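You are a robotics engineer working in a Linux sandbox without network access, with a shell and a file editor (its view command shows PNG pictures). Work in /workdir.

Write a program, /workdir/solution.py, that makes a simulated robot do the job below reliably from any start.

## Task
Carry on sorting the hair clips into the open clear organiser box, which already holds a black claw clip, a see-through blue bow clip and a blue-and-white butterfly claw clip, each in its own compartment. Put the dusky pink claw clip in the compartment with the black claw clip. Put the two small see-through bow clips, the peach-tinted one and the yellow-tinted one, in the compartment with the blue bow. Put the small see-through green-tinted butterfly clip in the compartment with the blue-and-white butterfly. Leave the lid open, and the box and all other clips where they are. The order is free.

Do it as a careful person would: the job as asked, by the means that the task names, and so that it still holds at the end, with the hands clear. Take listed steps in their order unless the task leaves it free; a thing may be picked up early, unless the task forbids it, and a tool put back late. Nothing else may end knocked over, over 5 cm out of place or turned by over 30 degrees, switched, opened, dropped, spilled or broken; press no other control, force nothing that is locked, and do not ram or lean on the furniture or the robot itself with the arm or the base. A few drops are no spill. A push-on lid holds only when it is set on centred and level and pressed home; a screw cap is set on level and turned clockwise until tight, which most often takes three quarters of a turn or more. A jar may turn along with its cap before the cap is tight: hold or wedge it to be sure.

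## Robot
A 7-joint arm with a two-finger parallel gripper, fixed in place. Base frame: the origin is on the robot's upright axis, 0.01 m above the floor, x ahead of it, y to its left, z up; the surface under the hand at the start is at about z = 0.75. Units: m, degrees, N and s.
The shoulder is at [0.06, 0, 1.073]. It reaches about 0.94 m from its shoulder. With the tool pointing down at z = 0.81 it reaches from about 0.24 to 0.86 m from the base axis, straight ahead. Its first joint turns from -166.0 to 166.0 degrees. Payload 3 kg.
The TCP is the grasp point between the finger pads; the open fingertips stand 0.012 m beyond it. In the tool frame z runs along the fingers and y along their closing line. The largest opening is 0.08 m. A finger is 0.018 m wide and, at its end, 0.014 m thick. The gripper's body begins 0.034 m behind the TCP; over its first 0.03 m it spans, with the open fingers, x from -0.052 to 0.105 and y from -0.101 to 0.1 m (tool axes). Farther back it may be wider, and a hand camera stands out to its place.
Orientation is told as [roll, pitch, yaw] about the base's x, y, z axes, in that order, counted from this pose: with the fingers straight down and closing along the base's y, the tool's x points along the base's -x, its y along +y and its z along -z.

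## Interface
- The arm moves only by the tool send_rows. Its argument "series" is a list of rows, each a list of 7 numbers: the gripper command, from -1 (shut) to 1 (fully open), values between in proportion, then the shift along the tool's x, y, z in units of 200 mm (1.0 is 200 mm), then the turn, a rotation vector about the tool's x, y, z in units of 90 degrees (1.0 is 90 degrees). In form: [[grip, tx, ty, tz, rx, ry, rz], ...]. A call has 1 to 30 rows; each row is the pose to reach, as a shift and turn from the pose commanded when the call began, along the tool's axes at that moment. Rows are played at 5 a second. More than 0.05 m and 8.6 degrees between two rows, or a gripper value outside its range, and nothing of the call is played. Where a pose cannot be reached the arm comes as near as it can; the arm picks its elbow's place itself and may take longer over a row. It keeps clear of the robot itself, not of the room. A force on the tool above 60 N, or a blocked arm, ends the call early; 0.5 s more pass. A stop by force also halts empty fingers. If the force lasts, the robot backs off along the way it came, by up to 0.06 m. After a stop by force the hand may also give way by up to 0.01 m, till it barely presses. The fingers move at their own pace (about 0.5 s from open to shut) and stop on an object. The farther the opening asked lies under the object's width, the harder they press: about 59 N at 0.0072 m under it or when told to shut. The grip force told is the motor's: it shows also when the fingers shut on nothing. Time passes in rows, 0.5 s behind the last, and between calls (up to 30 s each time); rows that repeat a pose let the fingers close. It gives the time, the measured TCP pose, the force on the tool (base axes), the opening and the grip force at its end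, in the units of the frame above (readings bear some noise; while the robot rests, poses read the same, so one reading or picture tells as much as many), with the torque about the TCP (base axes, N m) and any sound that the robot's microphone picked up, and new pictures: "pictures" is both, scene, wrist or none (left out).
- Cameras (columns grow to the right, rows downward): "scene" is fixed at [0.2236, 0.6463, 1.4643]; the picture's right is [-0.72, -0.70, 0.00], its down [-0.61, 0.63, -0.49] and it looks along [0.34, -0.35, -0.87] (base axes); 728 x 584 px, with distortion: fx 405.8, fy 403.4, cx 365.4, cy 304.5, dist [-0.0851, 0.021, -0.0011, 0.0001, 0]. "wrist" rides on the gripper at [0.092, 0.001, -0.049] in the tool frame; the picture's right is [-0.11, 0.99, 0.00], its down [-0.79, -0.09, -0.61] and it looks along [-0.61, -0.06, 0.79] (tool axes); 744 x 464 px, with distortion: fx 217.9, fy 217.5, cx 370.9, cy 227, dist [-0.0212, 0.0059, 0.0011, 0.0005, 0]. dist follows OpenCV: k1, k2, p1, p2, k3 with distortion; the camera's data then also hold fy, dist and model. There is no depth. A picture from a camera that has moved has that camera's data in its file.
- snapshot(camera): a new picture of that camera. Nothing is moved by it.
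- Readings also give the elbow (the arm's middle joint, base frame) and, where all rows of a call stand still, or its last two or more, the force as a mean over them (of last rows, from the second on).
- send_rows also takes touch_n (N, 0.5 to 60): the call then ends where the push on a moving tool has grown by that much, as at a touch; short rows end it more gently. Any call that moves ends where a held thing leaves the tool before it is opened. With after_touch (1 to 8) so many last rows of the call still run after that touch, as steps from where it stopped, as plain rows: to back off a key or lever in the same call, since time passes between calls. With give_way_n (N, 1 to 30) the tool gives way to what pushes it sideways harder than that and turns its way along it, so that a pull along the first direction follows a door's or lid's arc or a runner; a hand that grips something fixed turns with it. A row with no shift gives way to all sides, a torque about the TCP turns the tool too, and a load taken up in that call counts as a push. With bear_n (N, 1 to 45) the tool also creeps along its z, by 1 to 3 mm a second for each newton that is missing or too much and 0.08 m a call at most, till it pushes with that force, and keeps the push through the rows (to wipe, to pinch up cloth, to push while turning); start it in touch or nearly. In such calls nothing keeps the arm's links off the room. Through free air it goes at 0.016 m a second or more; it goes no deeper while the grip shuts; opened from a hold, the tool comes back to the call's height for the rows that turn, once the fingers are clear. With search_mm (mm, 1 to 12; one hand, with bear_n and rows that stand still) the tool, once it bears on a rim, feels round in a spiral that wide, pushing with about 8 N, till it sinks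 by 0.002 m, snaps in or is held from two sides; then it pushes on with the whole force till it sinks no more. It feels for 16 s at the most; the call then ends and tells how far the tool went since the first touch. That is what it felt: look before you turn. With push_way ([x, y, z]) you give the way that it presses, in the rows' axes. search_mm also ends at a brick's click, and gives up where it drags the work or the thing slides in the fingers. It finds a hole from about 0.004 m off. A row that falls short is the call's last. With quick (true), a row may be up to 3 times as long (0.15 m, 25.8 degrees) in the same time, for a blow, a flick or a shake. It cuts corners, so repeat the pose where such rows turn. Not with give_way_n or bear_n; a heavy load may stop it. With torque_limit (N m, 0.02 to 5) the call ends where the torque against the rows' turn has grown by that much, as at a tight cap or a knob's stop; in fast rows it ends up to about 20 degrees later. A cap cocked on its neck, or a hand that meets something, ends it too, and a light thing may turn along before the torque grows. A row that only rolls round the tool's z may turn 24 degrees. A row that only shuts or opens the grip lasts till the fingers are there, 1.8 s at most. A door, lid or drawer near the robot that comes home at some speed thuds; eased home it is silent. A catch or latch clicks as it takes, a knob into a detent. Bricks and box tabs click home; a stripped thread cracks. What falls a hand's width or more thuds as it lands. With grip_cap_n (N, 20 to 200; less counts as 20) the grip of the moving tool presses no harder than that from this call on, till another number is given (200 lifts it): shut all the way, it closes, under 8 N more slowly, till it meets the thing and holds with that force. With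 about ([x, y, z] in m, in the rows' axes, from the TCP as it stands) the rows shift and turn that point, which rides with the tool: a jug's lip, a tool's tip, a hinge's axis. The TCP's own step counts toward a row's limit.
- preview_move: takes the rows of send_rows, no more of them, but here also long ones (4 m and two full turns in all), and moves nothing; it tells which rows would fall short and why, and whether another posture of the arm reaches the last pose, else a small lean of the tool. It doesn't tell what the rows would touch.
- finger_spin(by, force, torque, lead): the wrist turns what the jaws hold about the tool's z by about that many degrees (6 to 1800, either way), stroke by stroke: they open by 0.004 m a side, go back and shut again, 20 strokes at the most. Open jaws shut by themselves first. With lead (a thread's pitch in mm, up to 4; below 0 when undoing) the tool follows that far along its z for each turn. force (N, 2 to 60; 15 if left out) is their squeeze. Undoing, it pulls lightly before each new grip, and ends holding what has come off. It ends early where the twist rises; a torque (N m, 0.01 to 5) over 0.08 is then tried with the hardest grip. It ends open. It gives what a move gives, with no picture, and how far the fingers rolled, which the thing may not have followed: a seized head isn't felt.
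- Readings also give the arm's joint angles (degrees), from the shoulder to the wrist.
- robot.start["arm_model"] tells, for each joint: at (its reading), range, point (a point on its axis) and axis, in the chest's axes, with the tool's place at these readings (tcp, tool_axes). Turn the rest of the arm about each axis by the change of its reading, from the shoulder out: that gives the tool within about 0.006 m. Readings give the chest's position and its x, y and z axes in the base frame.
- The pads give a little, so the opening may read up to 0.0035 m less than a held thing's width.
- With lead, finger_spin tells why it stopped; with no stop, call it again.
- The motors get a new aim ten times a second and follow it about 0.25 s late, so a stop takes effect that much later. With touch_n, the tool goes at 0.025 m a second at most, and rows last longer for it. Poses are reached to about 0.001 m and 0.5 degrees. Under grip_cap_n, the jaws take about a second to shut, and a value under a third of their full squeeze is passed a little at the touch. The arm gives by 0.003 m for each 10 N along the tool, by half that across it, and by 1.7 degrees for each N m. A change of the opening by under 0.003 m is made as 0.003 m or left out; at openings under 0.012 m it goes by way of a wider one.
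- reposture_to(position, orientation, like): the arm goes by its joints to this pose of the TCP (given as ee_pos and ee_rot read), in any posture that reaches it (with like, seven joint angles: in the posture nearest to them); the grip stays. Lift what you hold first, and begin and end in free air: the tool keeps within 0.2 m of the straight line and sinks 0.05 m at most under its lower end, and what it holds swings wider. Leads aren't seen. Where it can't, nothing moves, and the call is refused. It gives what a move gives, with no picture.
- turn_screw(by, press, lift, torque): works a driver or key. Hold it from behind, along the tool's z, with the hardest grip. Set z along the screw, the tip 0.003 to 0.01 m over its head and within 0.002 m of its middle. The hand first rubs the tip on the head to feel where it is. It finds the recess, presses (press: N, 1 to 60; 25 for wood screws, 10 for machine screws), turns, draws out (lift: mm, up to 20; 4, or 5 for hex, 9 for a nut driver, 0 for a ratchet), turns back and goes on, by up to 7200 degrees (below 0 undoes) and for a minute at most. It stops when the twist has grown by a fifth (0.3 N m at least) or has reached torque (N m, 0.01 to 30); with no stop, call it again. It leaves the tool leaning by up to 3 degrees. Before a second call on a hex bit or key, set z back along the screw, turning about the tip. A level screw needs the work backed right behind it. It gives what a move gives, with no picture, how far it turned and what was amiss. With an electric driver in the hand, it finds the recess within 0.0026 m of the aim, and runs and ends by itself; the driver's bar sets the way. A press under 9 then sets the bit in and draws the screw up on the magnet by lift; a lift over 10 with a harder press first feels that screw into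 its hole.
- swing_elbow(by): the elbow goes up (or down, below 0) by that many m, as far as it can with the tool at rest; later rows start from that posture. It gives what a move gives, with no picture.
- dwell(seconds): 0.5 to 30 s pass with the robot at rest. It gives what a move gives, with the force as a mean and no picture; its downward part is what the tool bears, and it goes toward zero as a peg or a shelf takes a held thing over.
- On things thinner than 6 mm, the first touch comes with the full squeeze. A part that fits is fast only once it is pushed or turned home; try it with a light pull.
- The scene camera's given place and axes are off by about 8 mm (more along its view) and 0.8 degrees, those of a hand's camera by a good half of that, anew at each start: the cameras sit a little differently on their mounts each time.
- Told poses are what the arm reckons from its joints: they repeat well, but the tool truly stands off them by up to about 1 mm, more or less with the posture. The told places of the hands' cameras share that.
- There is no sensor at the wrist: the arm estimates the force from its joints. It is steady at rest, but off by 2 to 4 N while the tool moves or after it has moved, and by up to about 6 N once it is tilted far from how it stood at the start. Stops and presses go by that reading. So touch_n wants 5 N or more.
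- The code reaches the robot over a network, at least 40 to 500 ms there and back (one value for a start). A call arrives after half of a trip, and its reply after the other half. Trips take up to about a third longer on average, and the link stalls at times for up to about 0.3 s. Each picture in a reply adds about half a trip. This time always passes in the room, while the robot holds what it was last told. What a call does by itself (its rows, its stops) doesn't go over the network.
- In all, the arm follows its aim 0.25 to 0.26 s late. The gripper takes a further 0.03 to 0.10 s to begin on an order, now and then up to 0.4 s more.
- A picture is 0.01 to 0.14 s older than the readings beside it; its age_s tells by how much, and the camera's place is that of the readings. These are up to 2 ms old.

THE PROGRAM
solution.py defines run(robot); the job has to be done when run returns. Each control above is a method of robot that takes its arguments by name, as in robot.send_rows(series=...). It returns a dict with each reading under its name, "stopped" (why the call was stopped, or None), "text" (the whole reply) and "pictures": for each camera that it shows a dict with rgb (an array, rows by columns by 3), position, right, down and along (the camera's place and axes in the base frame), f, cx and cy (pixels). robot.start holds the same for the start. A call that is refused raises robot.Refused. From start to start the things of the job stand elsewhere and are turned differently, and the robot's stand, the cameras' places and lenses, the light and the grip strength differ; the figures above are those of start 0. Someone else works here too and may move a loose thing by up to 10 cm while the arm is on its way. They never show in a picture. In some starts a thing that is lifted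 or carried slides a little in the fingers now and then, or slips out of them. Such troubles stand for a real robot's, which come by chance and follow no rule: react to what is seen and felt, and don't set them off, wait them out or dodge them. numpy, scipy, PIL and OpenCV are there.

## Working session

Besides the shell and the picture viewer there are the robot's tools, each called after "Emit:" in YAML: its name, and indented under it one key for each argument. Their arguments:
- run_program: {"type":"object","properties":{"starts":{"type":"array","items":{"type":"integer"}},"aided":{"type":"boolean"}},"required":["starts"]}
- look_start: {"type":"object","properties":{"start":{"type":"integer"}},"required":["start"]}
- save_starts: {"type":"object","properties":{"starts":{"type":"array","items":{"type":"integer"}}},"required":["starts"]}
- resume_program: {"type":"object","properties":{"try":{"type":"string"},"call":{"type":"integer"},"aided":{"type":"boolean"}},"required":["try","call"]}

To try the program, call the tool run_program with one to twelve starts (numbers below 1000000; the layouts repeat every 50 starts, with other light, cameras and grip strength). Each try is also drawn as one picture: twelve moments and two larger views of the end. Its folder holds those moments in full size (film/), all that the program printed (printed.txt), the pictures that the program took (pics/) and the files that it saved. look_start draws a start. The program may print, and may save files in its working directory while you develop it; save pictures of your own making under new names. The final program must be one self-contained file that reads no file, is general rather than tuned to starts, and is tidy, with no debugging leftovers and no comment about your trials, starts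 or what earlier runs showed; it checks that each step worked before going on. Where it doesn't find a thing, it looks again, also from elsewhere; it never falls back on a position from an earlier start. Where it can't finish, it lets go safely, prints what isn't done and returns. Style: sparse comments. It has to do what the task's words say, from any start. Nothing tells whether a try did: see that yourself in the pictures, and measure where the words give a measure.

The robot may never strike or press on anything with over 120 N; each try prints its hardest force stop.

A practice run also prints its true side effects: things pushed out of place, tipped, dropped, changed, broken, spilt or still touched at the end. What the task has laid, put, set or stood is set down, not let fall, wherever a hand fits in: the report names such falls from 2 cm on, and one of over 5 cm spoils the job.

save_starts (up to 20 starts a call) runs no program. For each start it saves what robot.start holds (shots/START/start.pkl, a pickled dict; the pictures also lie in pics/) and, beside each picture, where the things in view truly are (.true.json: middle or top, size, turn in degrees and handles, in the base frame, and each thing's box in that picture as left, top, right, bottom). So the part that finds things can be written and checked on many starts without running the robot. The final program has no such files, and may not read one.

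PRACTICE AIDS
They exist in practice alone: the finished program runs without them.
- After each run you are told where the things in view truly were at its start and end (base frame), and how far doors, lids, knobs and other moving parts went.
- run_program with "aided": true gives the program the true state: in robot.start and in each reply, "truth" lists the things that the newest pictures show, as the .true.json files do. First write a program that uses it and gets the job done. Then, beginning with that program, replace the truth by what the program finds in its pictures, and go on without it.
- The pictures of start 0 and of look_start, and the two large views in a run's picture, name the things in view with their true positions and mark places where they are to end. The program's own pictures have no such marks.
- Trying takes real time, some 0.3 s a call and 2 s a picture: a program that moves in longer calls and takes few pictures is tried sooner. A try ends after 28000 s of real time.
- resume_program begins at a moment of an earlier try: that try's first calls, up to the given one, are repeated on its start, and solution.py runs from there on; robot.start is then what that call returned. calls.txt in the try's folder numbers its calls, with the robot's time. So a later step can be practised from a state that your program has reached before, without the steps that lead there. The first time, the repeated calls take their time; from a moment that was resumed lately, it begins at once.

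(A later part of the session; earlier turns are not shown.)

View /workdir/dev/m.png

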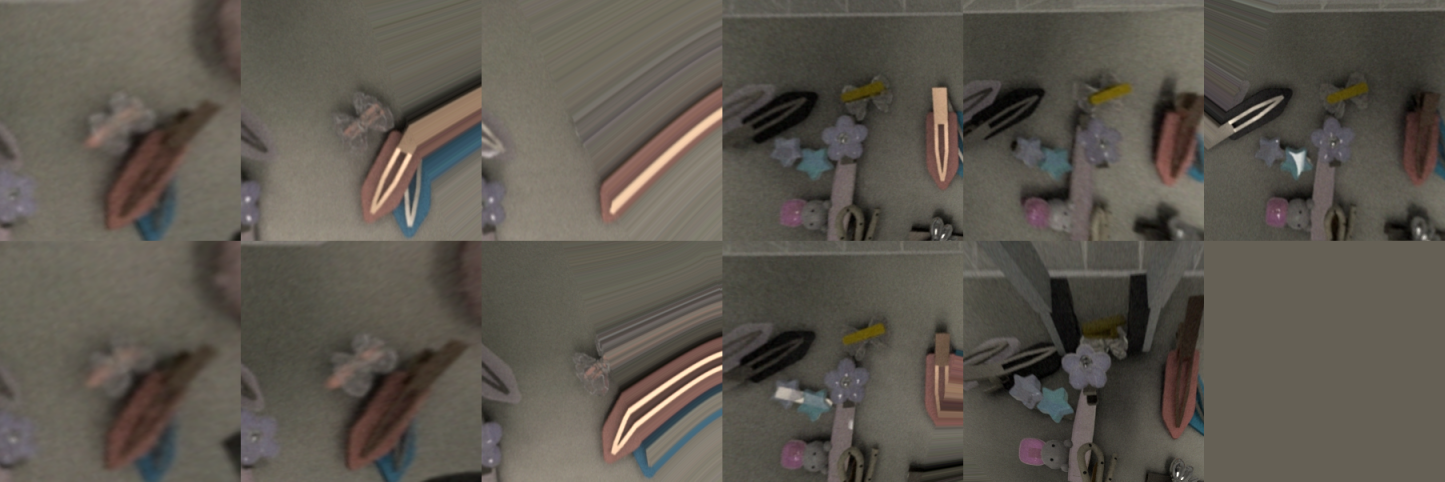

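```bash
cd /workdir && cat build.sh && cat src/a_head.py src/b_view.py src/c_arm.py
```

```text
#!/bin/bash
# ./build.sh dev [extra.py] | final
cd /workdir
if [ "$1" = final ]; then cat src/*.py | grep -v '^ *trace(' > solution.py; else cat src/*.py dev/tail.py $2 > solution.py; fi
python3 -c "import solution" && wc -l solution.py; date
"""Sort four hair clips into the compartments of the organiser box that hold their like."""
import collections
import contextlib
import itertools

import cv2
import numpy as np
from scipy import ndimage
from scipy.optimize import least_squares
from scipy.spatial.transform import Rotation

UP = np.array([0.0, 0.0, 1.0])
TOOL_DOWN = np.diag([-1.0, 1.0, -1.0])
SHOULDER = np.array([0.06, 0.0, 1.073])
TIP = 0.012
DESK_HEIGHTS = np.arange(0.742, 0.78, 0.004)
HOVER = 0.085
CARRY = 0.038
CLAW_GRIP = 0.014
FRONT = -0.11
# Where to look for clips from: distance from the shoulder's axis, swing from the box, spin of the hand.
SURVEYS = [[(0.5, -22, 90), (0.52, 3, 90), (0.55, 28, 90), (0.76, 30, 90), (0.76, 12, 90)],
           [(0.78, 18, -90), (0.76, 36, -90), (0.56, 36, -90), (0.58, 16, -90), (0.42, 20, -90), (0.48, -8, -90)],
           [(0.48, -30, 0), (0.42, 0, 0), (0.44, 30, 0), (0.62, 36, 0), (0.62, 12, 0), (0.78, 14, 0), (0.78, 32, 0)]]


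def turn(axis, degrees):
    return Rotation.from_euler(axis, degrees, degrees=True).as_matrix()


def wrap(angle, period=360.0):
    return (angle + period / 2) % period - period / 2


def heading(degrees):
    return np.array([np.cos(np.radians(degrees)), np.sin(np.radians(degrees)), 0.0])


def bearing(p):
    return np.degrees(np.arctan2(p[1] - SHOULDER[1], p[0] - SHOULDER[0]))


def radius(p):
    return np.hypot(p[0] - SHOULDER[0], p[1] - SHOULDER[1])


def polar(r, degrees, z):
    return at_height(SHOULDER + r * heading(degrees), z)


def at_height(p, z):
    return np.array([p[0], p[1], z], float)


def apart(p, q):
    return float(np.hypot(p[0] - q[0], p[1] - q[1]))


def corners(*spans):
    return np.array(list(itertools.product(*spans)), float)


def blur(image, sigma):
    return cv2.GaussianBlur(image, (0, 0), sigma)


def slopes(image):
    down, right = np.gradient(image)
    return right + 1j * down


# ---------------------------------------------------------------- pictures

PAD_CORNER = np.array([0.0085, 0.0092, 0.0099])
PAD_EDGES = np.array([[[0.0085, 0.0015, 0.0099], [0.0085, 0.0082, 0.0099]],
                      [[0.0085, 0.0092, 0.0089], [0.0088, 0.0094, -0.004]],
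                      [[-0.0088, 0.0075, -0.005], [-0.0088, 0.002, -0.005]]])


def finger_parts(width):
    """Corner points of convex pieces of both fingers, in the tool frame."""
    parts = []
    for side in (-1, 1):
        pad = corners((-0.009, 0.009), (0.0, 0.015), (-0.007, TIP))
        shank = np.vstack([corners((-0.009, 0.009), (0.006, 0.015), [-0.004]),
                           corners((-0.0105, 0.0105), (0.011, 0.0265), (-0.021, -0.036))])
        parts += [(part + [0, width / 2, 0]) * [1, side, 1] for part in (pad, shank)]
    return parts


def camera_pose(picture):
    axes = np.array([picture["right"], picture["down"], picture["along"]], float).T
    return np.array(picture["position"], float), Rotation.from_matrix(axes).as_matrix()


class View:
    """A wrist picture. `mount` is the shared correction of the camera's told place and axes."""

    def __init__(self, picture, tcp, axes, width, mount):
        self.rgb = np.asarray(picture["rgb"])
        self.told_place, self.told_axes = camera_pose(picture)
        self.focal = np.array([picture["f"], picture.get("fy", picture["f"])], float)
        self.middle = np.array([picture["cx"], picture["cy"]], float)
        self.dist = np.array(picture.get("dist", np.zeros(5)), float)
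        self.tcp, self.tool_axes, self.width, self.mount = tcp, axes, width, mount
        self.clear = self.clear_of_hand()

    def pose(self):
        return (self.told_place + self.told_axes @ self.mount[:3],
                self.told_axes @ Rotation.from_rotvec(self.mount[3:]).as_matrix())

    def project(self, points):
        place, axes = self.pose()
        local = (np.asarray(points) - place) @ axes
        depth = np.maximum(local[..., 2], 1e-4)
        x, y = local[..., 0] / depth, local[..., 1] / depth
        r2 = np.minimum(x * x + y * y, 6.0)
        k1, k2, p1, p2, k3 = self.dist
        gain = 1 + r2 * (k1 + r2 * (k2 + r2 * k3))
        near = r2 < 6.0
        u = x * gain + near * (2 * p1 * x * y + p2 * (r2 + 2 * x * x))
        v = y * gain + near * (2 * p2 * x * y + p1 * (r2 + 2 * y * y))
        return np.stack([u, v], -1) * self.focal + self.middle

    def clear_of_hand(self):
        mask = np.ones(self.rgb.shape[:2], np.uint8)
        body = corners((-0.02, 0.02), (-0.102, 0.102), (-0.034, -0.06))
        for part in finger_parts(self.width) + [body]:
            pixels = self.project(self.tcp + part @ self.tool_axes.T)
            cv2.fillConvexPoly(mask, cv2.convexHull(np.clip(pixels, -9999, 9999).astype(np.int32)), 0)
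        margin = int(self.focal[0] * (0.025 if self.mount.any() else 0.09))
        return cv2.erode(mask, np.ones((2 * margin + 1,) * 2, np.uint8))

    def sample(self, points, image=None):
        """Values of the picture at a 2-D array of points, and where they are really seen."""
        pixels = np.clip(self.project(points), -9, 9999).astype(np.float32)
        image = self.rgb.astype(np.float32) if image is None else image
        values = cv2.remap(image, pixels, None, cv2.INTER_LINEAR, borderMode=cv2.BORDER_REPLICATE)
        return values, cv2.remap(self.clear, pixels, None, cv2.INTER_NEAREST) > 0


class Sheet:
    """A level square grid of points; its columns run along `yaw`."""

    def __init__(self, centre, half, step, yaw=0.0):
        self.centre, self.step = np.array(centre, float), step
        self.half = int(round(half / step))
        self.axes = np.array([heading(yaw), heading(yaw + 90)])
        self.size = 2 * self.half + 1

    def point(self, cell):
        return self.centre + (np.asarray(cell, float) - self.half) * self.step @ self.axes

    def cell(self, point):
        return (np.asarray(point) - self.centre) @ self.axes.T / self.step + self.half

    def points(self):
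        return self.point(np.stack(np.meshgrid(np.arange(self.size), np.arange(self.size)), -1))


def pad_corners(views):
    """The outer tip corner of each dark finger pad: its place in the first view, and its pixel."""
    view = views[0]
    same = [v.rgb.mean(-1) for v in views if abs(v.width - view.width) < 0.0003]
    grey = blur(np.log(np.percentile(same, 60, axis=0) + 8).astype(np.float32), 0.7)
    rises = np.gradient(grey)[::-1]
    along = np.linspace(0, 1, 10)[:, None, None]
    edges = (PAD_EDGES[:, 0] + along * (PAD_EDGES[:, 1] - PAD_EDGES[:, 0]))
    places, pixels = [], []
    for side in (-1, 1):
        outline, corner = (view.tcp + ((part + [0, view.width / 2, 0]) * [1, side, 1]) @ view.tool_axes.T
                           for part in (edges, PAD_CORNER))
        line = view.project(outline)
        outward = np.gradient(line, axis=0)[..., ::-1] * [side, -side]
        outward /= np.linalg.norm(outward, axis=-1, keepdims=True)
        shift = np.zeros(2)
        for span, step in ((0.12 * view.focal[0], 1.0), (1.0, 0.1)):
            shifts = shift + corners(*[np.arange(-span, span, step)] * 2)
            spots = np.moveaxis(line + shifts[:, None, None], -1, 0)[::-1]
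            rise = sum(ndimage.map_coordinates(rises[k], spots, order=1 if step == 1 else 3) * outward[..., k]
                       for k in (0, 1))
            shift = shifts[np.tanh(rise / 0.25).sum((1, 2)).argmax()]
        places.append(corner)
        pixels.append(view.project(corner) + shift)
    return np.array(places), np.array(pixels)


# ---------------------------------------------------------------- the arm

class Setback(Exception):
    """A step did not work; it may be tried again."""


class GiveUp(Exception):
    pass


def tool_axes(p, spin, lean=0.0, side=0.0):
    """Spin 0 has the camera on the base's side; a lean points the fingers away from the base."""
    return turn("z", bearing(p)) @ turn("YXZ", (-lean, side, spin)) @ TOOL_DOWN


def tool_angles(p, axes):
    pitch, side, spin = Rotation.from_matrix(turn("z", -bearing(p)) @ axes @ TOOL_DOWN).as_euler("YXZ", degrees=True)
    return np.array([45 + wrap(spin - 45), -pitch, side])


def headroom(angles):
    """How much lower the open fingers may hang when the hand leans like this."""
    return 0.07 * np.sin(np.radians(np.hypot(angles[1], angles[2])))


def stretch(p, lean):
    """Distance from the shoulder to the wrist."""
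    sin, cos = np.sin(np.radians(lean)), np.cos(np.radians(lean))
    return np.hypot(radius(p) - 0.207 * sin - 0.088 * cos, p[2] + 0.207 * cos - 0.088 * sin - SHOULDER[2])


def least_lean(p):
    leans = np.arange(0.0, 46.0)
    return leans[np.maximum(stretch(p, leans), 0.714).argmin()]


def upright(p, spin):
    return np.array([spin, least_lean(p), 0.0])


def within_reach(p, lean, limit=0.714):
    places = [polar(r, bearing(p), p[2]) for r in np.arange(radius(p), 0.0, -0.001)]
    return next((place for place in places if stretch(place, lean) <= limit), places[-1])


class Arm:
    def __init__(self, robot):
        self.robot = robot
        self.calls_left = 900
        self.opening = 0.08
        self.mount = np.zeros(6)
        self.read(robot.start)
        place, axes = camera_pose(robot.start["pictures"]["wrist"])
        self.camera_place, self.camera_axes = (place - self.tcp) @ self.axes, self.axes.T @ axes

    def read(self, reply):
        self.width = reply["width"]
        self.stopped = reply.get("stopped")
        self.set_pose(np.array(reply["ee_pos"], float), turn("xyz", reply["ee_rot"]) @ TOOL_DOWN)

    def set_pose(self, tcp, axes):
        self.tcp, self.axes, self.angles = tcp, axes, tool_angles(tcp, axes)

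    def holding(self):
        return self.opening == 0 and self.width > 0.004

    def send(self, poses, **options):
        self.calls_left -= 1
        if self.calls_left == 0:
            raise GiveUp("too many tries")
        rows = [np.r_[self.opening / 0.04 - 1, (p - self.tcp) @ self.axes / 0.2,
                      Rotation.from_matrix(self.axes.T @ axes).as_rotvec(degrees=True) / 90].tolist()
                for p, axes in poses]
        width = self.width
        self.read(self.robot.send_rows(series=rows, **options))
        if self.stopped and self.opening == 0 and abs(self.width - width) > 0.0005:
            self.width = self.robot.dwell(seconds=1.0)["width"]

    def path(self, goal, angles, step):
        """Poses on a line, or on an arc round the base if the swing is wide. Long rolls come first."""
        spin, lean, side = angles - self.angles
        swing, tilt = abs(bearing(goal) - bearing(self.tcp)), np.hypot(lean, side)
        count = int(max(np.linalg.norm(goal - self.tcp) / step, (swing + tilt) / 3.0)) + 1
        rolls = int(max(0.0, abs(spin) + swing + tilt - 7.2 * count) / 22)
        roll = 22 * np.sign(spin)
        poses = [(self.tcp, self.axes @ turn("z", -roll * (k + 1))) for k in range(rolls)]
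        count = max(count, int((abs(spin - roll * rolls) + swing + tilt) / 7.2) + 1)
        if swing > 40:
            ends = [(radius(p), bearing(p), p[2]) for p in (self.tcp, goal)]
            places = [polar(*state) for state in np.linspace(*ends, count + 1)]
        else:
            places = np.linspace(self.tcp, goal, count + 1)
        turns = np.linspace(self.angles + [roll * rolls, 0, 0], angles, count + 1)
        return poses + [(p, tool_axes(p, *turned)) for p, turned in zip(places[1:], turns[1:])]

    def move(self, goal, angles, step=0.04, **options):
        for _ in range(5):
            poses = self.path(goal, angles, step)
            self.send(poses[:30], **options)
            if self.stopped or len(poses) <= 30:
                break
        if self.stopped and not options:
            raise Setback(self.stopped)

    def feel(self, goal, angles):
        """Goes slowly toward the goal, as far as the first touch. An early one may be noise, so it is checked."""
        self.move(goal, angles, step=0.002, touch_n=5.5)
        if np.linalg.norm(goal - self.tcp) > 0.01:
            self.move(goal, angles, step=0.002, touch_n=5.5)

    def rise(self, z, step=0.02):
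        if z > self.tcp[2]:
            self.move(at_height(self.tcp, z), self.angles, step)

    def jaws(self, opening):
        self.opening = float(np.clip(opening, 0.0, 0.08))
        self.send([(self.tcp, self.axes)] * (3 if opening else 6), grip_cap_n=20)

    def look(self):
        picture = self.robot.snapshot(camera="wrist")["pictures"]["wrist"]
        place, axes = camera_pose(picture)
        axes = axes @ self.camera_axes.T
        self.set_pose(place - axes @ self.camera_place, axes)
        return View(picture, self.tcp, self.axes, self.width, self.mount)

    def look_from(self, place, spin):
        place = within_reach(place, 25)
        place = place + UP * headroom(upright(place, spin))
        self.move(place, upright(place, spin))
        return self.look()
```

```bash
cd /workdir && cat src/d_box.py src/e_clips.py
```

```text
# ---------------------------------------------------------------- the box

PITCH = 0.0375
DIVIDER_TOP = 0.0528
FLOOR = 0.0018
RIM = 0.055
HALF_LENGTH, HALF_WIDTH = 0.112, 0.0472
DIVIDERS = PITCH * np.arange(-2, 3)
MIDDLES = PITCH * np.arange(-2.5, 3)


def log_grey(view):
    return np.log(view.rgb.mean(-1).astype(np.float32) + 8)


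def line_votes(flat, seen, step, offsets, length):
    """How well faint bright lines run down the picture at these offsets from each cell."""
    smooth = cv2.GaussianBlur(flat, (0, 0), sigmaX=0.0013 / step, sigmaY=0.004 / step)
    ridge = -cv2.Sobel(smooth, -1, 2, 0, ksize=1) * (0.001 / step) ** 2
    votes = seen * np.tanh(ridge / 0.003) / (1 + cv2.blur(ridge ** 2, (7, 7)) / 0.02 ** 2)
    votes = cv2.blur(votes, (1, int(length / step) | 1), borderType=cv2.BORDER_CONSTANT)
    return sum(cv2.warpAffine(votes, np.float32([[1, 0, -offset / step], [0, 1, 0]]), votes.shape[::-1])
               for offset in offsets) / len(offsets)


def search_box(views, centre, half, heights, yaws, step=0.002):
    """The place, yaw and desk height at which the box's bright edges fit the pictures best."""
    best = (-1.0, None, None)
    for desk in heights:
        layers = [[view.sample(Sheet(at_height(centre, desk + level), half, step).points(), log_grey(view))
                   for view in views] for level in (DIVIDER_TOP, FLOOR)]
        for yaw in yaws:
            sheet = Sheet(at_height(centre, desk), half, step, yaw)
            rotation = cv2.getRotationMatrix2D((sheet.half, sheet.half), yaw, 1.0)
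            across = along = 0.0
            for layer, flare in zip(layers, (0.0027, 0.0)):
                ends, sides = np.outer([HALF_LENGTH + flare, HALF_WIDTH + flare], [-1, 1])
                for maps in layer:
                    flat, seen = (cv2.warpAffine(np.float32(m), rotation, m.shape) for m in maps)
                    across += line_votes(flat, seen, step, [*DIVIDERS, *ends], 0.09)
                    along += line_votes(flat.T, seen.T, step, sides, 0.215).T
            _, top, _, cell = cv2.minMaxLoc(np.minimum(across + along, 3 * across) / (4 * len(views)))
            if top > best[0]:
                best = (top, sheet.point(cell), yaw)
    return best[1:]


def box_edges():
    """Pieces of the box's bright edges, in its own frame."""
    edges = [[(u, v, DIVIDER_TOP), (u, v + 0.026, DIVIDER_TOP)] for u in DIVIDERS for v in (-0.039, -0.013, 0.013)]
    edges += [[(u, -0.036, FLOOR), (u, -0.004, FLOOR)] for u in (-HALF_LENGTH, *DIVIDERS, HALF_LENGTH)]
    edges += [[(u, v, FLOOR), (u + 0.04, v, FLOOR)] for u in np.arange(-0.1, 0.09, 0.04)
              for v in (-HALF_WIDTH, HALF_WIDTH)]
    edges = np.array(edges)
    return edges[:, :1] + np.linspace(0, 1, 25)[:, None] * (edges[:, 1:] - edges[:, :1])


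def trace_edges(view, edges, span):
    """Which edges show near their expected place, their middle pixels, and their normals in mm per pixel."""
    pixels = view.project(edges)
    place, axes = view.pose()
    normal = (pixels[:, -1] - pixels[:, 0])[:, ::-1] * [1, -1]
    normal /= np.linalg.norm(normal, axis=1, keepdims=True)
    scale = 0.001 * view.focal[0] / np.maximum((edges[:, 12] - place) @ axes[:, 2:], 0.02)
    offsets = np.arange(-60, 61) * 0.1
    spots = pixels[:, :, None] + (normal * scale)[:, None, None] * offsets[:, None]
    profiles = ndimage.map_coordinates(log_grey(view), [spots[..., 1], spots[..., 0]], order=1, mode="nearest")
    ridge = np.median(-36 * ndimage.gaussian_filter1d(profiles, 6, axis=2, order=2), axis=1)
    ridge[:, np.abs(offsets) > span] = -1
    found = offsets[ridge.argmax(1)]
    shown = view.sample(edges)[1].all(1) & (ridge.max(1) > 0.01) & (np.abs(found) < span - 0.2)
    return shown, (pixels[:, 12] + normal * scale * found[:, None])[shown], (normal / scale)[shown]


def fit_mount(view, pads, more_errors=lambda rest: [], rest=()):
    """Corrects the camera's mount so that the pads, and whatever else is given, appear where they are."""
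    spread = np.array([0.004] * 3 + [0.007] * 3)

    def errors(x):
        view.mount[:] = x[:6]
        return np.r_[0.7 * (view.project(pads[0]) - pads[1]).ravel(), 0.15 * x[:6] / spread, more_errors(x[6:])]

    loss = "cauchy" if len(rest) else "linear"
    x = least_squares(errors, np.r_[view.mount, rest], loss=loss, f_scale=0.4, x_scale="jac").x
    view.mount[:] = x[:6]
    return x[6:]


class Box:
    """The organiser: u runs along its row of compartments, v toward its lid, h up from the desk."""

    def __init__(self, centre, yaw):
        self.centre, self.yaw = np.array(centre, float), yaw
        self.axes = turn("z", yaw)

    def point(self, local):
        return self.centre + np.asarray(local, float) @ self.axes.T

    def local(self, point):
        return (np.asarray(point) - self.centre) @ self.axes

    def gap(self, points):
        """Level distance from the box and its open lid."""
        beyond = np.maximum(np.abs(self.local(points)[..., :2] - [0, 0.062]) - [0.119, 0.118], 0)
        return np.linalg.norm(beyond, axis=-1)

    def settled(self, views, height_known=True):
        """Like `fitted`, but the box may also be one compartment further along."""
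        boxes = [Box(self.point([shift, 0, 0]), self.yaw) for shift in (0, -PITCH, PITCH)]
        return max((box.fitted(views, None, height_known) for box in boxes), key=lambda fit: fit[1])

    def fitted(self, views, pads=None, height_known=True):
        """The box moved onto its edges in the pictures, and the share of edges that agree with it."""
        edges, x = box_edges(), np.r_[self.centre, self.yaw]
        for span in (4.0, 3.0, 2.0, 2.0):
            traces = [trace_edges(view, Box(x[:3], x[3]).point(edges), span) for view in views]

            def errors(x):
                middles = Box(x[:3], x[3]).point(edges[:, 12])
                return np.concatenate([((view.project(middles[shown]) - pixels) * normal).sum(1)
                                       for view, (shown, pixels, normal) in zip(views, traces)])

            if pads:
                x = fit_mount(views[0], pads, errors, x)
            else:
                unit = np.array([0.001, 0.001, 0.0 if height_known else 0.001, 0.5])
                x = x + unit * least_squares(lambda step: np.r_[errors(x + unit * step), 0.01 * step],
                                             np.zeros(4), loss="cauchy", f_scale=0.2 * span).x
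        box = Box(x[:3], x[3])
        in_sight = sum(view.sample(box.point(edges))[1].all(1).sum() for view in views)
        return box, (np.abs(errors(x)) < 0.5).sum() / max(in_sight, 15 * len(views))


# ---------------------------------------------------------------- the clips

WING_HEIGHT = 0.008
# One wing's bright edge line in mm, from the knot outward; the other wing is its mirror image.
WINGS = {
    "peach bow": [(3, 1.7), (11, 1.7), (12.7, -1), (12.3, -4), (10.5, -7), (8, -7.3), (9, -10.7), (7.3, -12),
                  (4.3, -8.7), (2, -1), (2, 3.5), (6.5, 10.5), (10.3, 11.6), (13.5, 7), (13.7, 3.3), (11, 1.7)],
    "yellow bow": [(3, 1.7), (12, 1.7), (14, -1), (14, -4.3), (12, -6.7), (9.3, -6.7), (10, -11), (8, -11.7),
                   (4.7, -8.5), (2, -1), (2, 4.7), (7.3, 10.7), (11.7, 11.7), (15, 7.3), (15.2, 3.7), (12, 1.7)],
    "green butterfly": [(3, -0.6), (12, -0.6), (13.3, -3.5), (12.3, -8), (11, -9.7), (7.5, -9.3), (2, -3.3),
                        (1.7, 1.7), (7.3, 9.3), (11.3, 10.2), (14, 5), (14.7, 1.5), (12, -0.6)],
}
BAR = corners((-0.0125, 0.0125), (-0.003, 0.003), (-0.008, -0.0025))
# The bar's tint against the desk (redness, blueness): bare, and through a wing.
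TINTS = {"peach bow": [(0.165, -0.145), (0.076, -0.03)],
         "yellow bow": [(0.088, -0.8), (0.024, -0.05)],
         "green butterfly": [(-0.072, -0.2), (-0.026, -0.06)]}
PASS_MARKS = {"peach bow": 0.47, "yellow bow": 0.39, "green butterfly": 0.4}
# How a clip can rest: its roll about the bar, and the height of its knot.
FACES = {"upright": (0, WING_HEIGHT), "tilted": (-43, 0.0085), "flipped": (176, 0.002)}
BOWS = ("peach bow", "yellow bow")
BUTTERFLY = "green butterfly"
CLAW = "pink claw"
PINK = 0.15
FINE = 0.0006
HALF_PATTERN = 36

Clip = collections.namedtuple("Clip", "name middle yaw outline flat")


class Patch:
    """A picture laid flat on a sheet, and how it differs from the bare desk around."""

    def __init__(self, view, sheet):
        flat, self.seen = view.sample(sheet.points())
        mm = 0.001 / sheet.step
        self.desk = np.log(cv2.medianBlur(flat.astype(np.uint8), min(int(100 * mm) | 1, 255)) + np.float32(8))
        logs = np.log(flat + 8)
        fine = blur(logs, 1.2 * mm)
        self.lines = blur(logs.mean(-1), 0.4 * mm) - blur(logs.mean(-1), 1.5 * mm)
        self.busy = np.sqrt(blur(((fine - blur(logs, 3 * mm)) ** 2).mean(-1), 2 * mm))
        red, green, blue = np.moveaxis(fine - self.desk, -1, 0)
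        self.light, self.red, self.blue = (red + green + blue) / 3, red - green, blue - (red + green) / 2


def spots(view, desk):
    """Small things that lie by themselves, as (likeness, is pink and solid, place)."""
    place, axes = view.pose()
    height = place[2] - desk
    sheet = Sheet(at_height(place + 0.6 * height * axes[:, 2], desk + WING_HEIGHT), 1.5 * height, 0.0015)
    patch = Patch(view, sheet)
    lumps = blur(np.minimum(patch.busy, 0.04), 6)
    peaks = (lumps == ndimage.maximum_filter(lumps, 11)) & (lumps > 0.006)
    pink = blur(np.float32(patch.red > PINK), 7)
    peaks = (peaks & (pink < 0.3)) | ((pink == ndimage.maximum_filter(pink, 11)) & (pink > 0.6))
    peaks &= np.ptp(patch.desk - np.median(patch.desk[patch.seen], axis=0), axis=-1) < 0.2
    slope = slopes(patch.light)
    offsets = corners(*[range(-24, 25)] * 2).astype(int)
    span = np.hypot(*offsets.T) * sheet.step
    found = []
    for cell in np.argwhere(peaks[24:-24, 24:-24]) + 24:
        solid = pink[tuple(cell)] > 0.6
        core = tuple((cell + offsets[span < 0.014]).T)
        ring = tuple((cell + offsets[np.abs(span - (0.034 if solid else 0.028)) < 0.002]).T)
        if not patch.seen[core].all() or patch.seen[ring].mean() < 0.6:
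            continue
        if solid:
            likeness = pink[tuple(cell)] - 3 * (patch.red[ring] > PINK).mean() - (patch.light[ring] < -0.5).mean()
        else:
            straight = abs((slope[core] ** 2).sum()) / (np.abs(slope[core]) ** 2).sum()
            likeness = 1 - np.percentile(patch.busy[ring], 60) / min(np.percentile(patch.busy[core], 40), 0.02)
            likeness -= 3 * (patch.light[core] < -0.55).mean() + 3 * max(straight - 0.6, 0)
        found.append((likeness, solid, sheet.point(cell[::-1])))
    return found


def soften(tint):
    tint = tint * np.float32([2.5, 1])
    return tint / np.sqrt((tint ** 2).sum(-1, keepdims=True) + 0.09)


def wing_edges(name):
    return [np.pad(WINGS[name], ((0, 0), (0, 1))) * [0.001 * side, 0.001, 0] for side in (-1, 1)]


def clip_patterns(name, face, yaw, sight):
    """Edge lines, tint and see-through area of a clip, as a camera in that direction sees them on a sheet."""
    roll, height = FACES[face]
    axes = turn("xz", (roll, yaw))

    def cells(points):
        points = points @ axes.T + (height - WING_HEIGHT) * UP
        return np.int32(np.round(16 * (HALF_PATTERN + (points - points[:, 2:] * sight / sight[2])[:, :2] / FINE)))

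    wings = [cells(edge) for edge in wing_edges(name)]
    layers = np.zeros((3, 2 * HALF_PATTERN + 1, 2 * HALF_PATTERN + 1), np.uint8)
    cv2.fillPoly(layers[0], wings, 255, cv2.LINE_AA, 4)
    cv2.polylines(layers[1], wings, False, 255, 2, cv2.LINE_AA, 4)
    cv2.fillConvexPoly(layers[2], cv2.convexHull(cells(BAR)), 255, cv2.LINE_AA, 4)
    inside, edge, bar = np.float32(layers) / 255
    lines = np.maximum(0.4 * inside, edge)
    lines = (blur(lines, 0.8) - blur(lines, 2.5)) * (1 - cv2.dilate(bar, None) * (face == "flipped"))
    cover = inside * (face != "flipped")
    tint = blur(np.dstack([bar * (1 - cover), bar * cover]), 2.2) @ np.float32(TINTS[name])
    return lines, soften(tint), inside * (1 - cv2.dilate(bar, None, iterations=3))


def match_wings(views, guess, desk, names, within):
    """The see-through clip near the guess whose edge lines and tinted bar fit best, and by how much it passes."""
    sheet = Sheet(at_height(guess, desk + WING_HEIGHT), 0.052, FINE)
    middles = sheet.points()[HALF_PATTERN:-HALF_PATTERN, HALF_PATTERN:-HALF_PATTERN]
    near = np.uint8(np.linalg.norm(middles - sheet.centre, axis=-1) < within)
    sights = [view.pose()[0] - sheet.centre for view in views]
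    patches = [Patch(view, sheet) for view in views]
    lines = np.dstack([np.tanh(p.lines / 0.04) * p.seen for p in patches])
    tint = np.dstack([soften(np.dstack([p.red * p.seen, p.blue * p.seen])) for p in patches])
    opaque = np.dstack([np.float32(np.abs(p.light + 0.07) > 0.3) for p in patches])
    disc = np.float32(np.hypot(*np.indices((2 * HALF_PATTERN + 1,) * 2) - HALF_PATTERN) < 0.018 / FINE)
    line_power, tint_power = (cv2.matchTemplate((m ** 2).sum(-1), disc, cv2.TM_CCORR) + 20 for m in (lines, tint))

    def fit(name, face, yaw):
        patterns = [np.dstack(layers) for layers in zip(*(clip_patterns(name, face, yaw, s) for s in sights))]
        sums = [cv2.matchTemplate(m, p, cv2.TM_CCORR) for m, p in zip((lines, tint, opaque), patterns)]
        marks = (sums[0] / np.sqrt(line_power * (patterns[0] ** 2).sum())
                 + 0.8 * sums[1] / (tint_power + (patterns[1] ** 2).sum()) - 0.3 * sums[2] / (patterns[2].sum() + 1))
        _, mark, _, cell = cv2.minMaxLoc(marks, near)
        return mark, name, face, yaw, cell

    fits = []
    for name, face in itertools.product(WINGS, FACES):
        rough = max(fit(name, face, yaw) for yaw in range(0, 360, 12))[3]
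        fits.append(max(fit(name, face, rough + more) for more in range(-6, 7, 3)))
    trace("match", guess, [(f[0], f[1][:3], f[2][:2]) for f in sorted(fits)[:-4:-1]])

    def margin(this):
        outdone = any(other[0] > this[0] + 0.02 and apart(other[4], this[4]) * FINE < 0.012 for other in fits)
        return this[0] - PASS_MARKS[this[1]] - 0.1 * outdone - (this[1] not in names)

    _, name, face, yaw, cell = best = max(fits, key=margin)
    middle = sheet.point(np.add(cell, HALF_PATTERN))
    edges = [np.linspace(edge[:-1], edge[1:], 5).reshape(-1, 3) for edge in [*wing_edges(name), BAR]]
    outline = middle + np.vstack(edges) @ turn("xz", (FACES[face][0], yaw)).T
    return Clip(name, middle, yaw, outline, face != "tilted"), margin(best)


def nearest_piece(mask, least):
    """The piece of the mask, of at least that many cells, that lies nearest to its middle."""
    labels, count = ndimage.label(mask)
    pieces = [labels == k for k in 1 + np.flatnonzero(np.bincount(labels.ravel())[1:] >= least)]
    piece = min(pieces, key=lambda p: np.linalg.norm(np.argwhere(p).mean(0) - len(p) / 2), default=mask & False)
    return ndimage.binary_fill_holes(piece)


def carve(views, sheet, masks, heights):
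    """For each cell of the sheet: at how many of these heights it falls inside every view's mask."""
    depth = 0
    for z in heights:
        inside = True
        for view, mask in zip(views, masks):
            place = view.pose()[0]
            zoom = cv2.getRotationMatrix2D(tuple(sheet.cell(place)), 0, (place[2] - z) / (place[2] - sheet.centre[2]))
            inside = inside & (cv2.warpAffine(np.float32(mask), zoom, mask.shape) > 0.5)
        depth = depth + inside
    return depth


def measure_claw(views, guess, desk):
    """The dusky pink claw clip near the guess, or None. Its breadth is taken where it is narrowest."""
    sheet = Sheet(at_height(guess, desk + 0.014), 0.075, FINE)
    masks, shades = [], []
    for view in views:
        patch = Patch(view, sheet)
        pink = ndimage.binary_opening((patch.red > PINK) & patch.seen, iterations=2)
        glint = ndimage.binary_dilation(pink, iterations=8) & (patch.light > 0.45)
        masks.append(nearest_piece(pink | glint, 0.0005 / FINE ** 2))
        shades.append(patch.light[masks[-1]])
    depth = carve(views, sheet, masks, desk + np.arange(0.002, 0.036, 0.002))
    outline = sheet.point(np.argwhere(depth >= 3)[:, ::-1])
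    if len(outline) < 0.0005 / FINE ** 2:
        return None
    yaws = np.arange(0, 180, 2)
    breadths = np.array([np.ptp(outline @ heading(yaw + 90)) for yaw in yaws])
    yaw = yaws[ndimage.gaussian_filter1d(breadths, 3, mode="wrap").argmin()]
    local = outline @ turn("z", yaw)
    length, breadth, _ = np.ptp(local, axis=0)
    trace("claw", yaw, length, breadth, depth.max(), np.median(np.concatenate(shades)))
    if breadth < 0.025 or length > 0.05 or np.median(np.concatenate(shades)) > -0.1:
        return None
    return Clip(CLAW, turn("z", yaw) @ (local.min(0) + local.max(0)) / 2, yaw, outline, False)


def read_homes(views, box):
    """For each clip: its compartment's middle along the box, and the end (in v) that is still free."""
    def in_all_views(height, value):
        patches = [Patch(view, Sheet(box.point([0, 0, height]), 0.15, 0.0015, box.yaw)) for view in views]
        least = np.min([np.where(patch.seen, value(patch), 1.0) for patch in patches], axis=0)
        least = blur(np.float32(np.maximum(least, 0)), 3)[72:129]
        return np.array([least[:, k - 5:k + 6].max(1) for k in np.round(100 + MIDDLES / 0.0015).astype(int)])

    homes, free = {}, list(range(len(MIDDLES)))
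    for names, height, value, least in (([CLAW], 0.014, lambda p: -p.light, 0.2),
                                        ([BUTTERFLY], 0.033, lambda p: p.blue - p.red, 0.05),
                                        (BOWS, 0.01, lambda p: p.blue - p.red, 0.018)):
        strength = in_all_views(height, value)
        k = max(free, key=lambda k: strength[k].max())
        trace("homes", names[0], np.round(strength.max(1), 3), strength[k].argmax() * 1.5 - 42)
        if strength[k].max() < least:
            return None
        free.remove(k)
        homes.update({name: (MIDDLES[k], -1 if strength[k].argmax() > 24 else 1) for name in names})
    return homes


def difference(before, after, sheet):
    """How much fine detail has changed between two pictures from the same place."""
    (old, seen), (new, still_seen) = (view.sample(sheet.points()) for view in (before, after))
    change = (np.log(new + 8) - np.log(old + 8)) * (seen & still_seen)[..., None]
    return np.sqrt(blur(((blur(change, 1.2) - blur(change, 6)) ** 2).sum(-1), 5))


def has_arrived(before, after, box, middle, end):
    """Whether something new shows in the free end of the compartment."""
    sheet = Sheet(box.point([middle, 0.016 * end, 0.008]), 0.05, 0.001, box.yaw)
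    trace("change", difference(before, after, sheet)[26:75, 42:59].max())
    return difference(before, after, sheet)[26:75, 42:59].max() > 0.07


def new_things(views_before, views_after, centre):
    """Places that have changed as seen from every side, the plainest first."""
    sheet = Sheet(centre, 0.16, 0.001)
    change = blur(np.min([difference(*pair, sheet) for pair in zip(views_before, views_after)], axis=0), 4)
    peaks = (change == ndimage.maximum_filter(change, 25)) & (change > 1.5 * np.median(change[change > 0]))
    trace("new things", np.median(change), np.sort(change[peaks])[::-1][:6])
    return sheet.points()[peaks][np.argsort(-change[peaks])]
```

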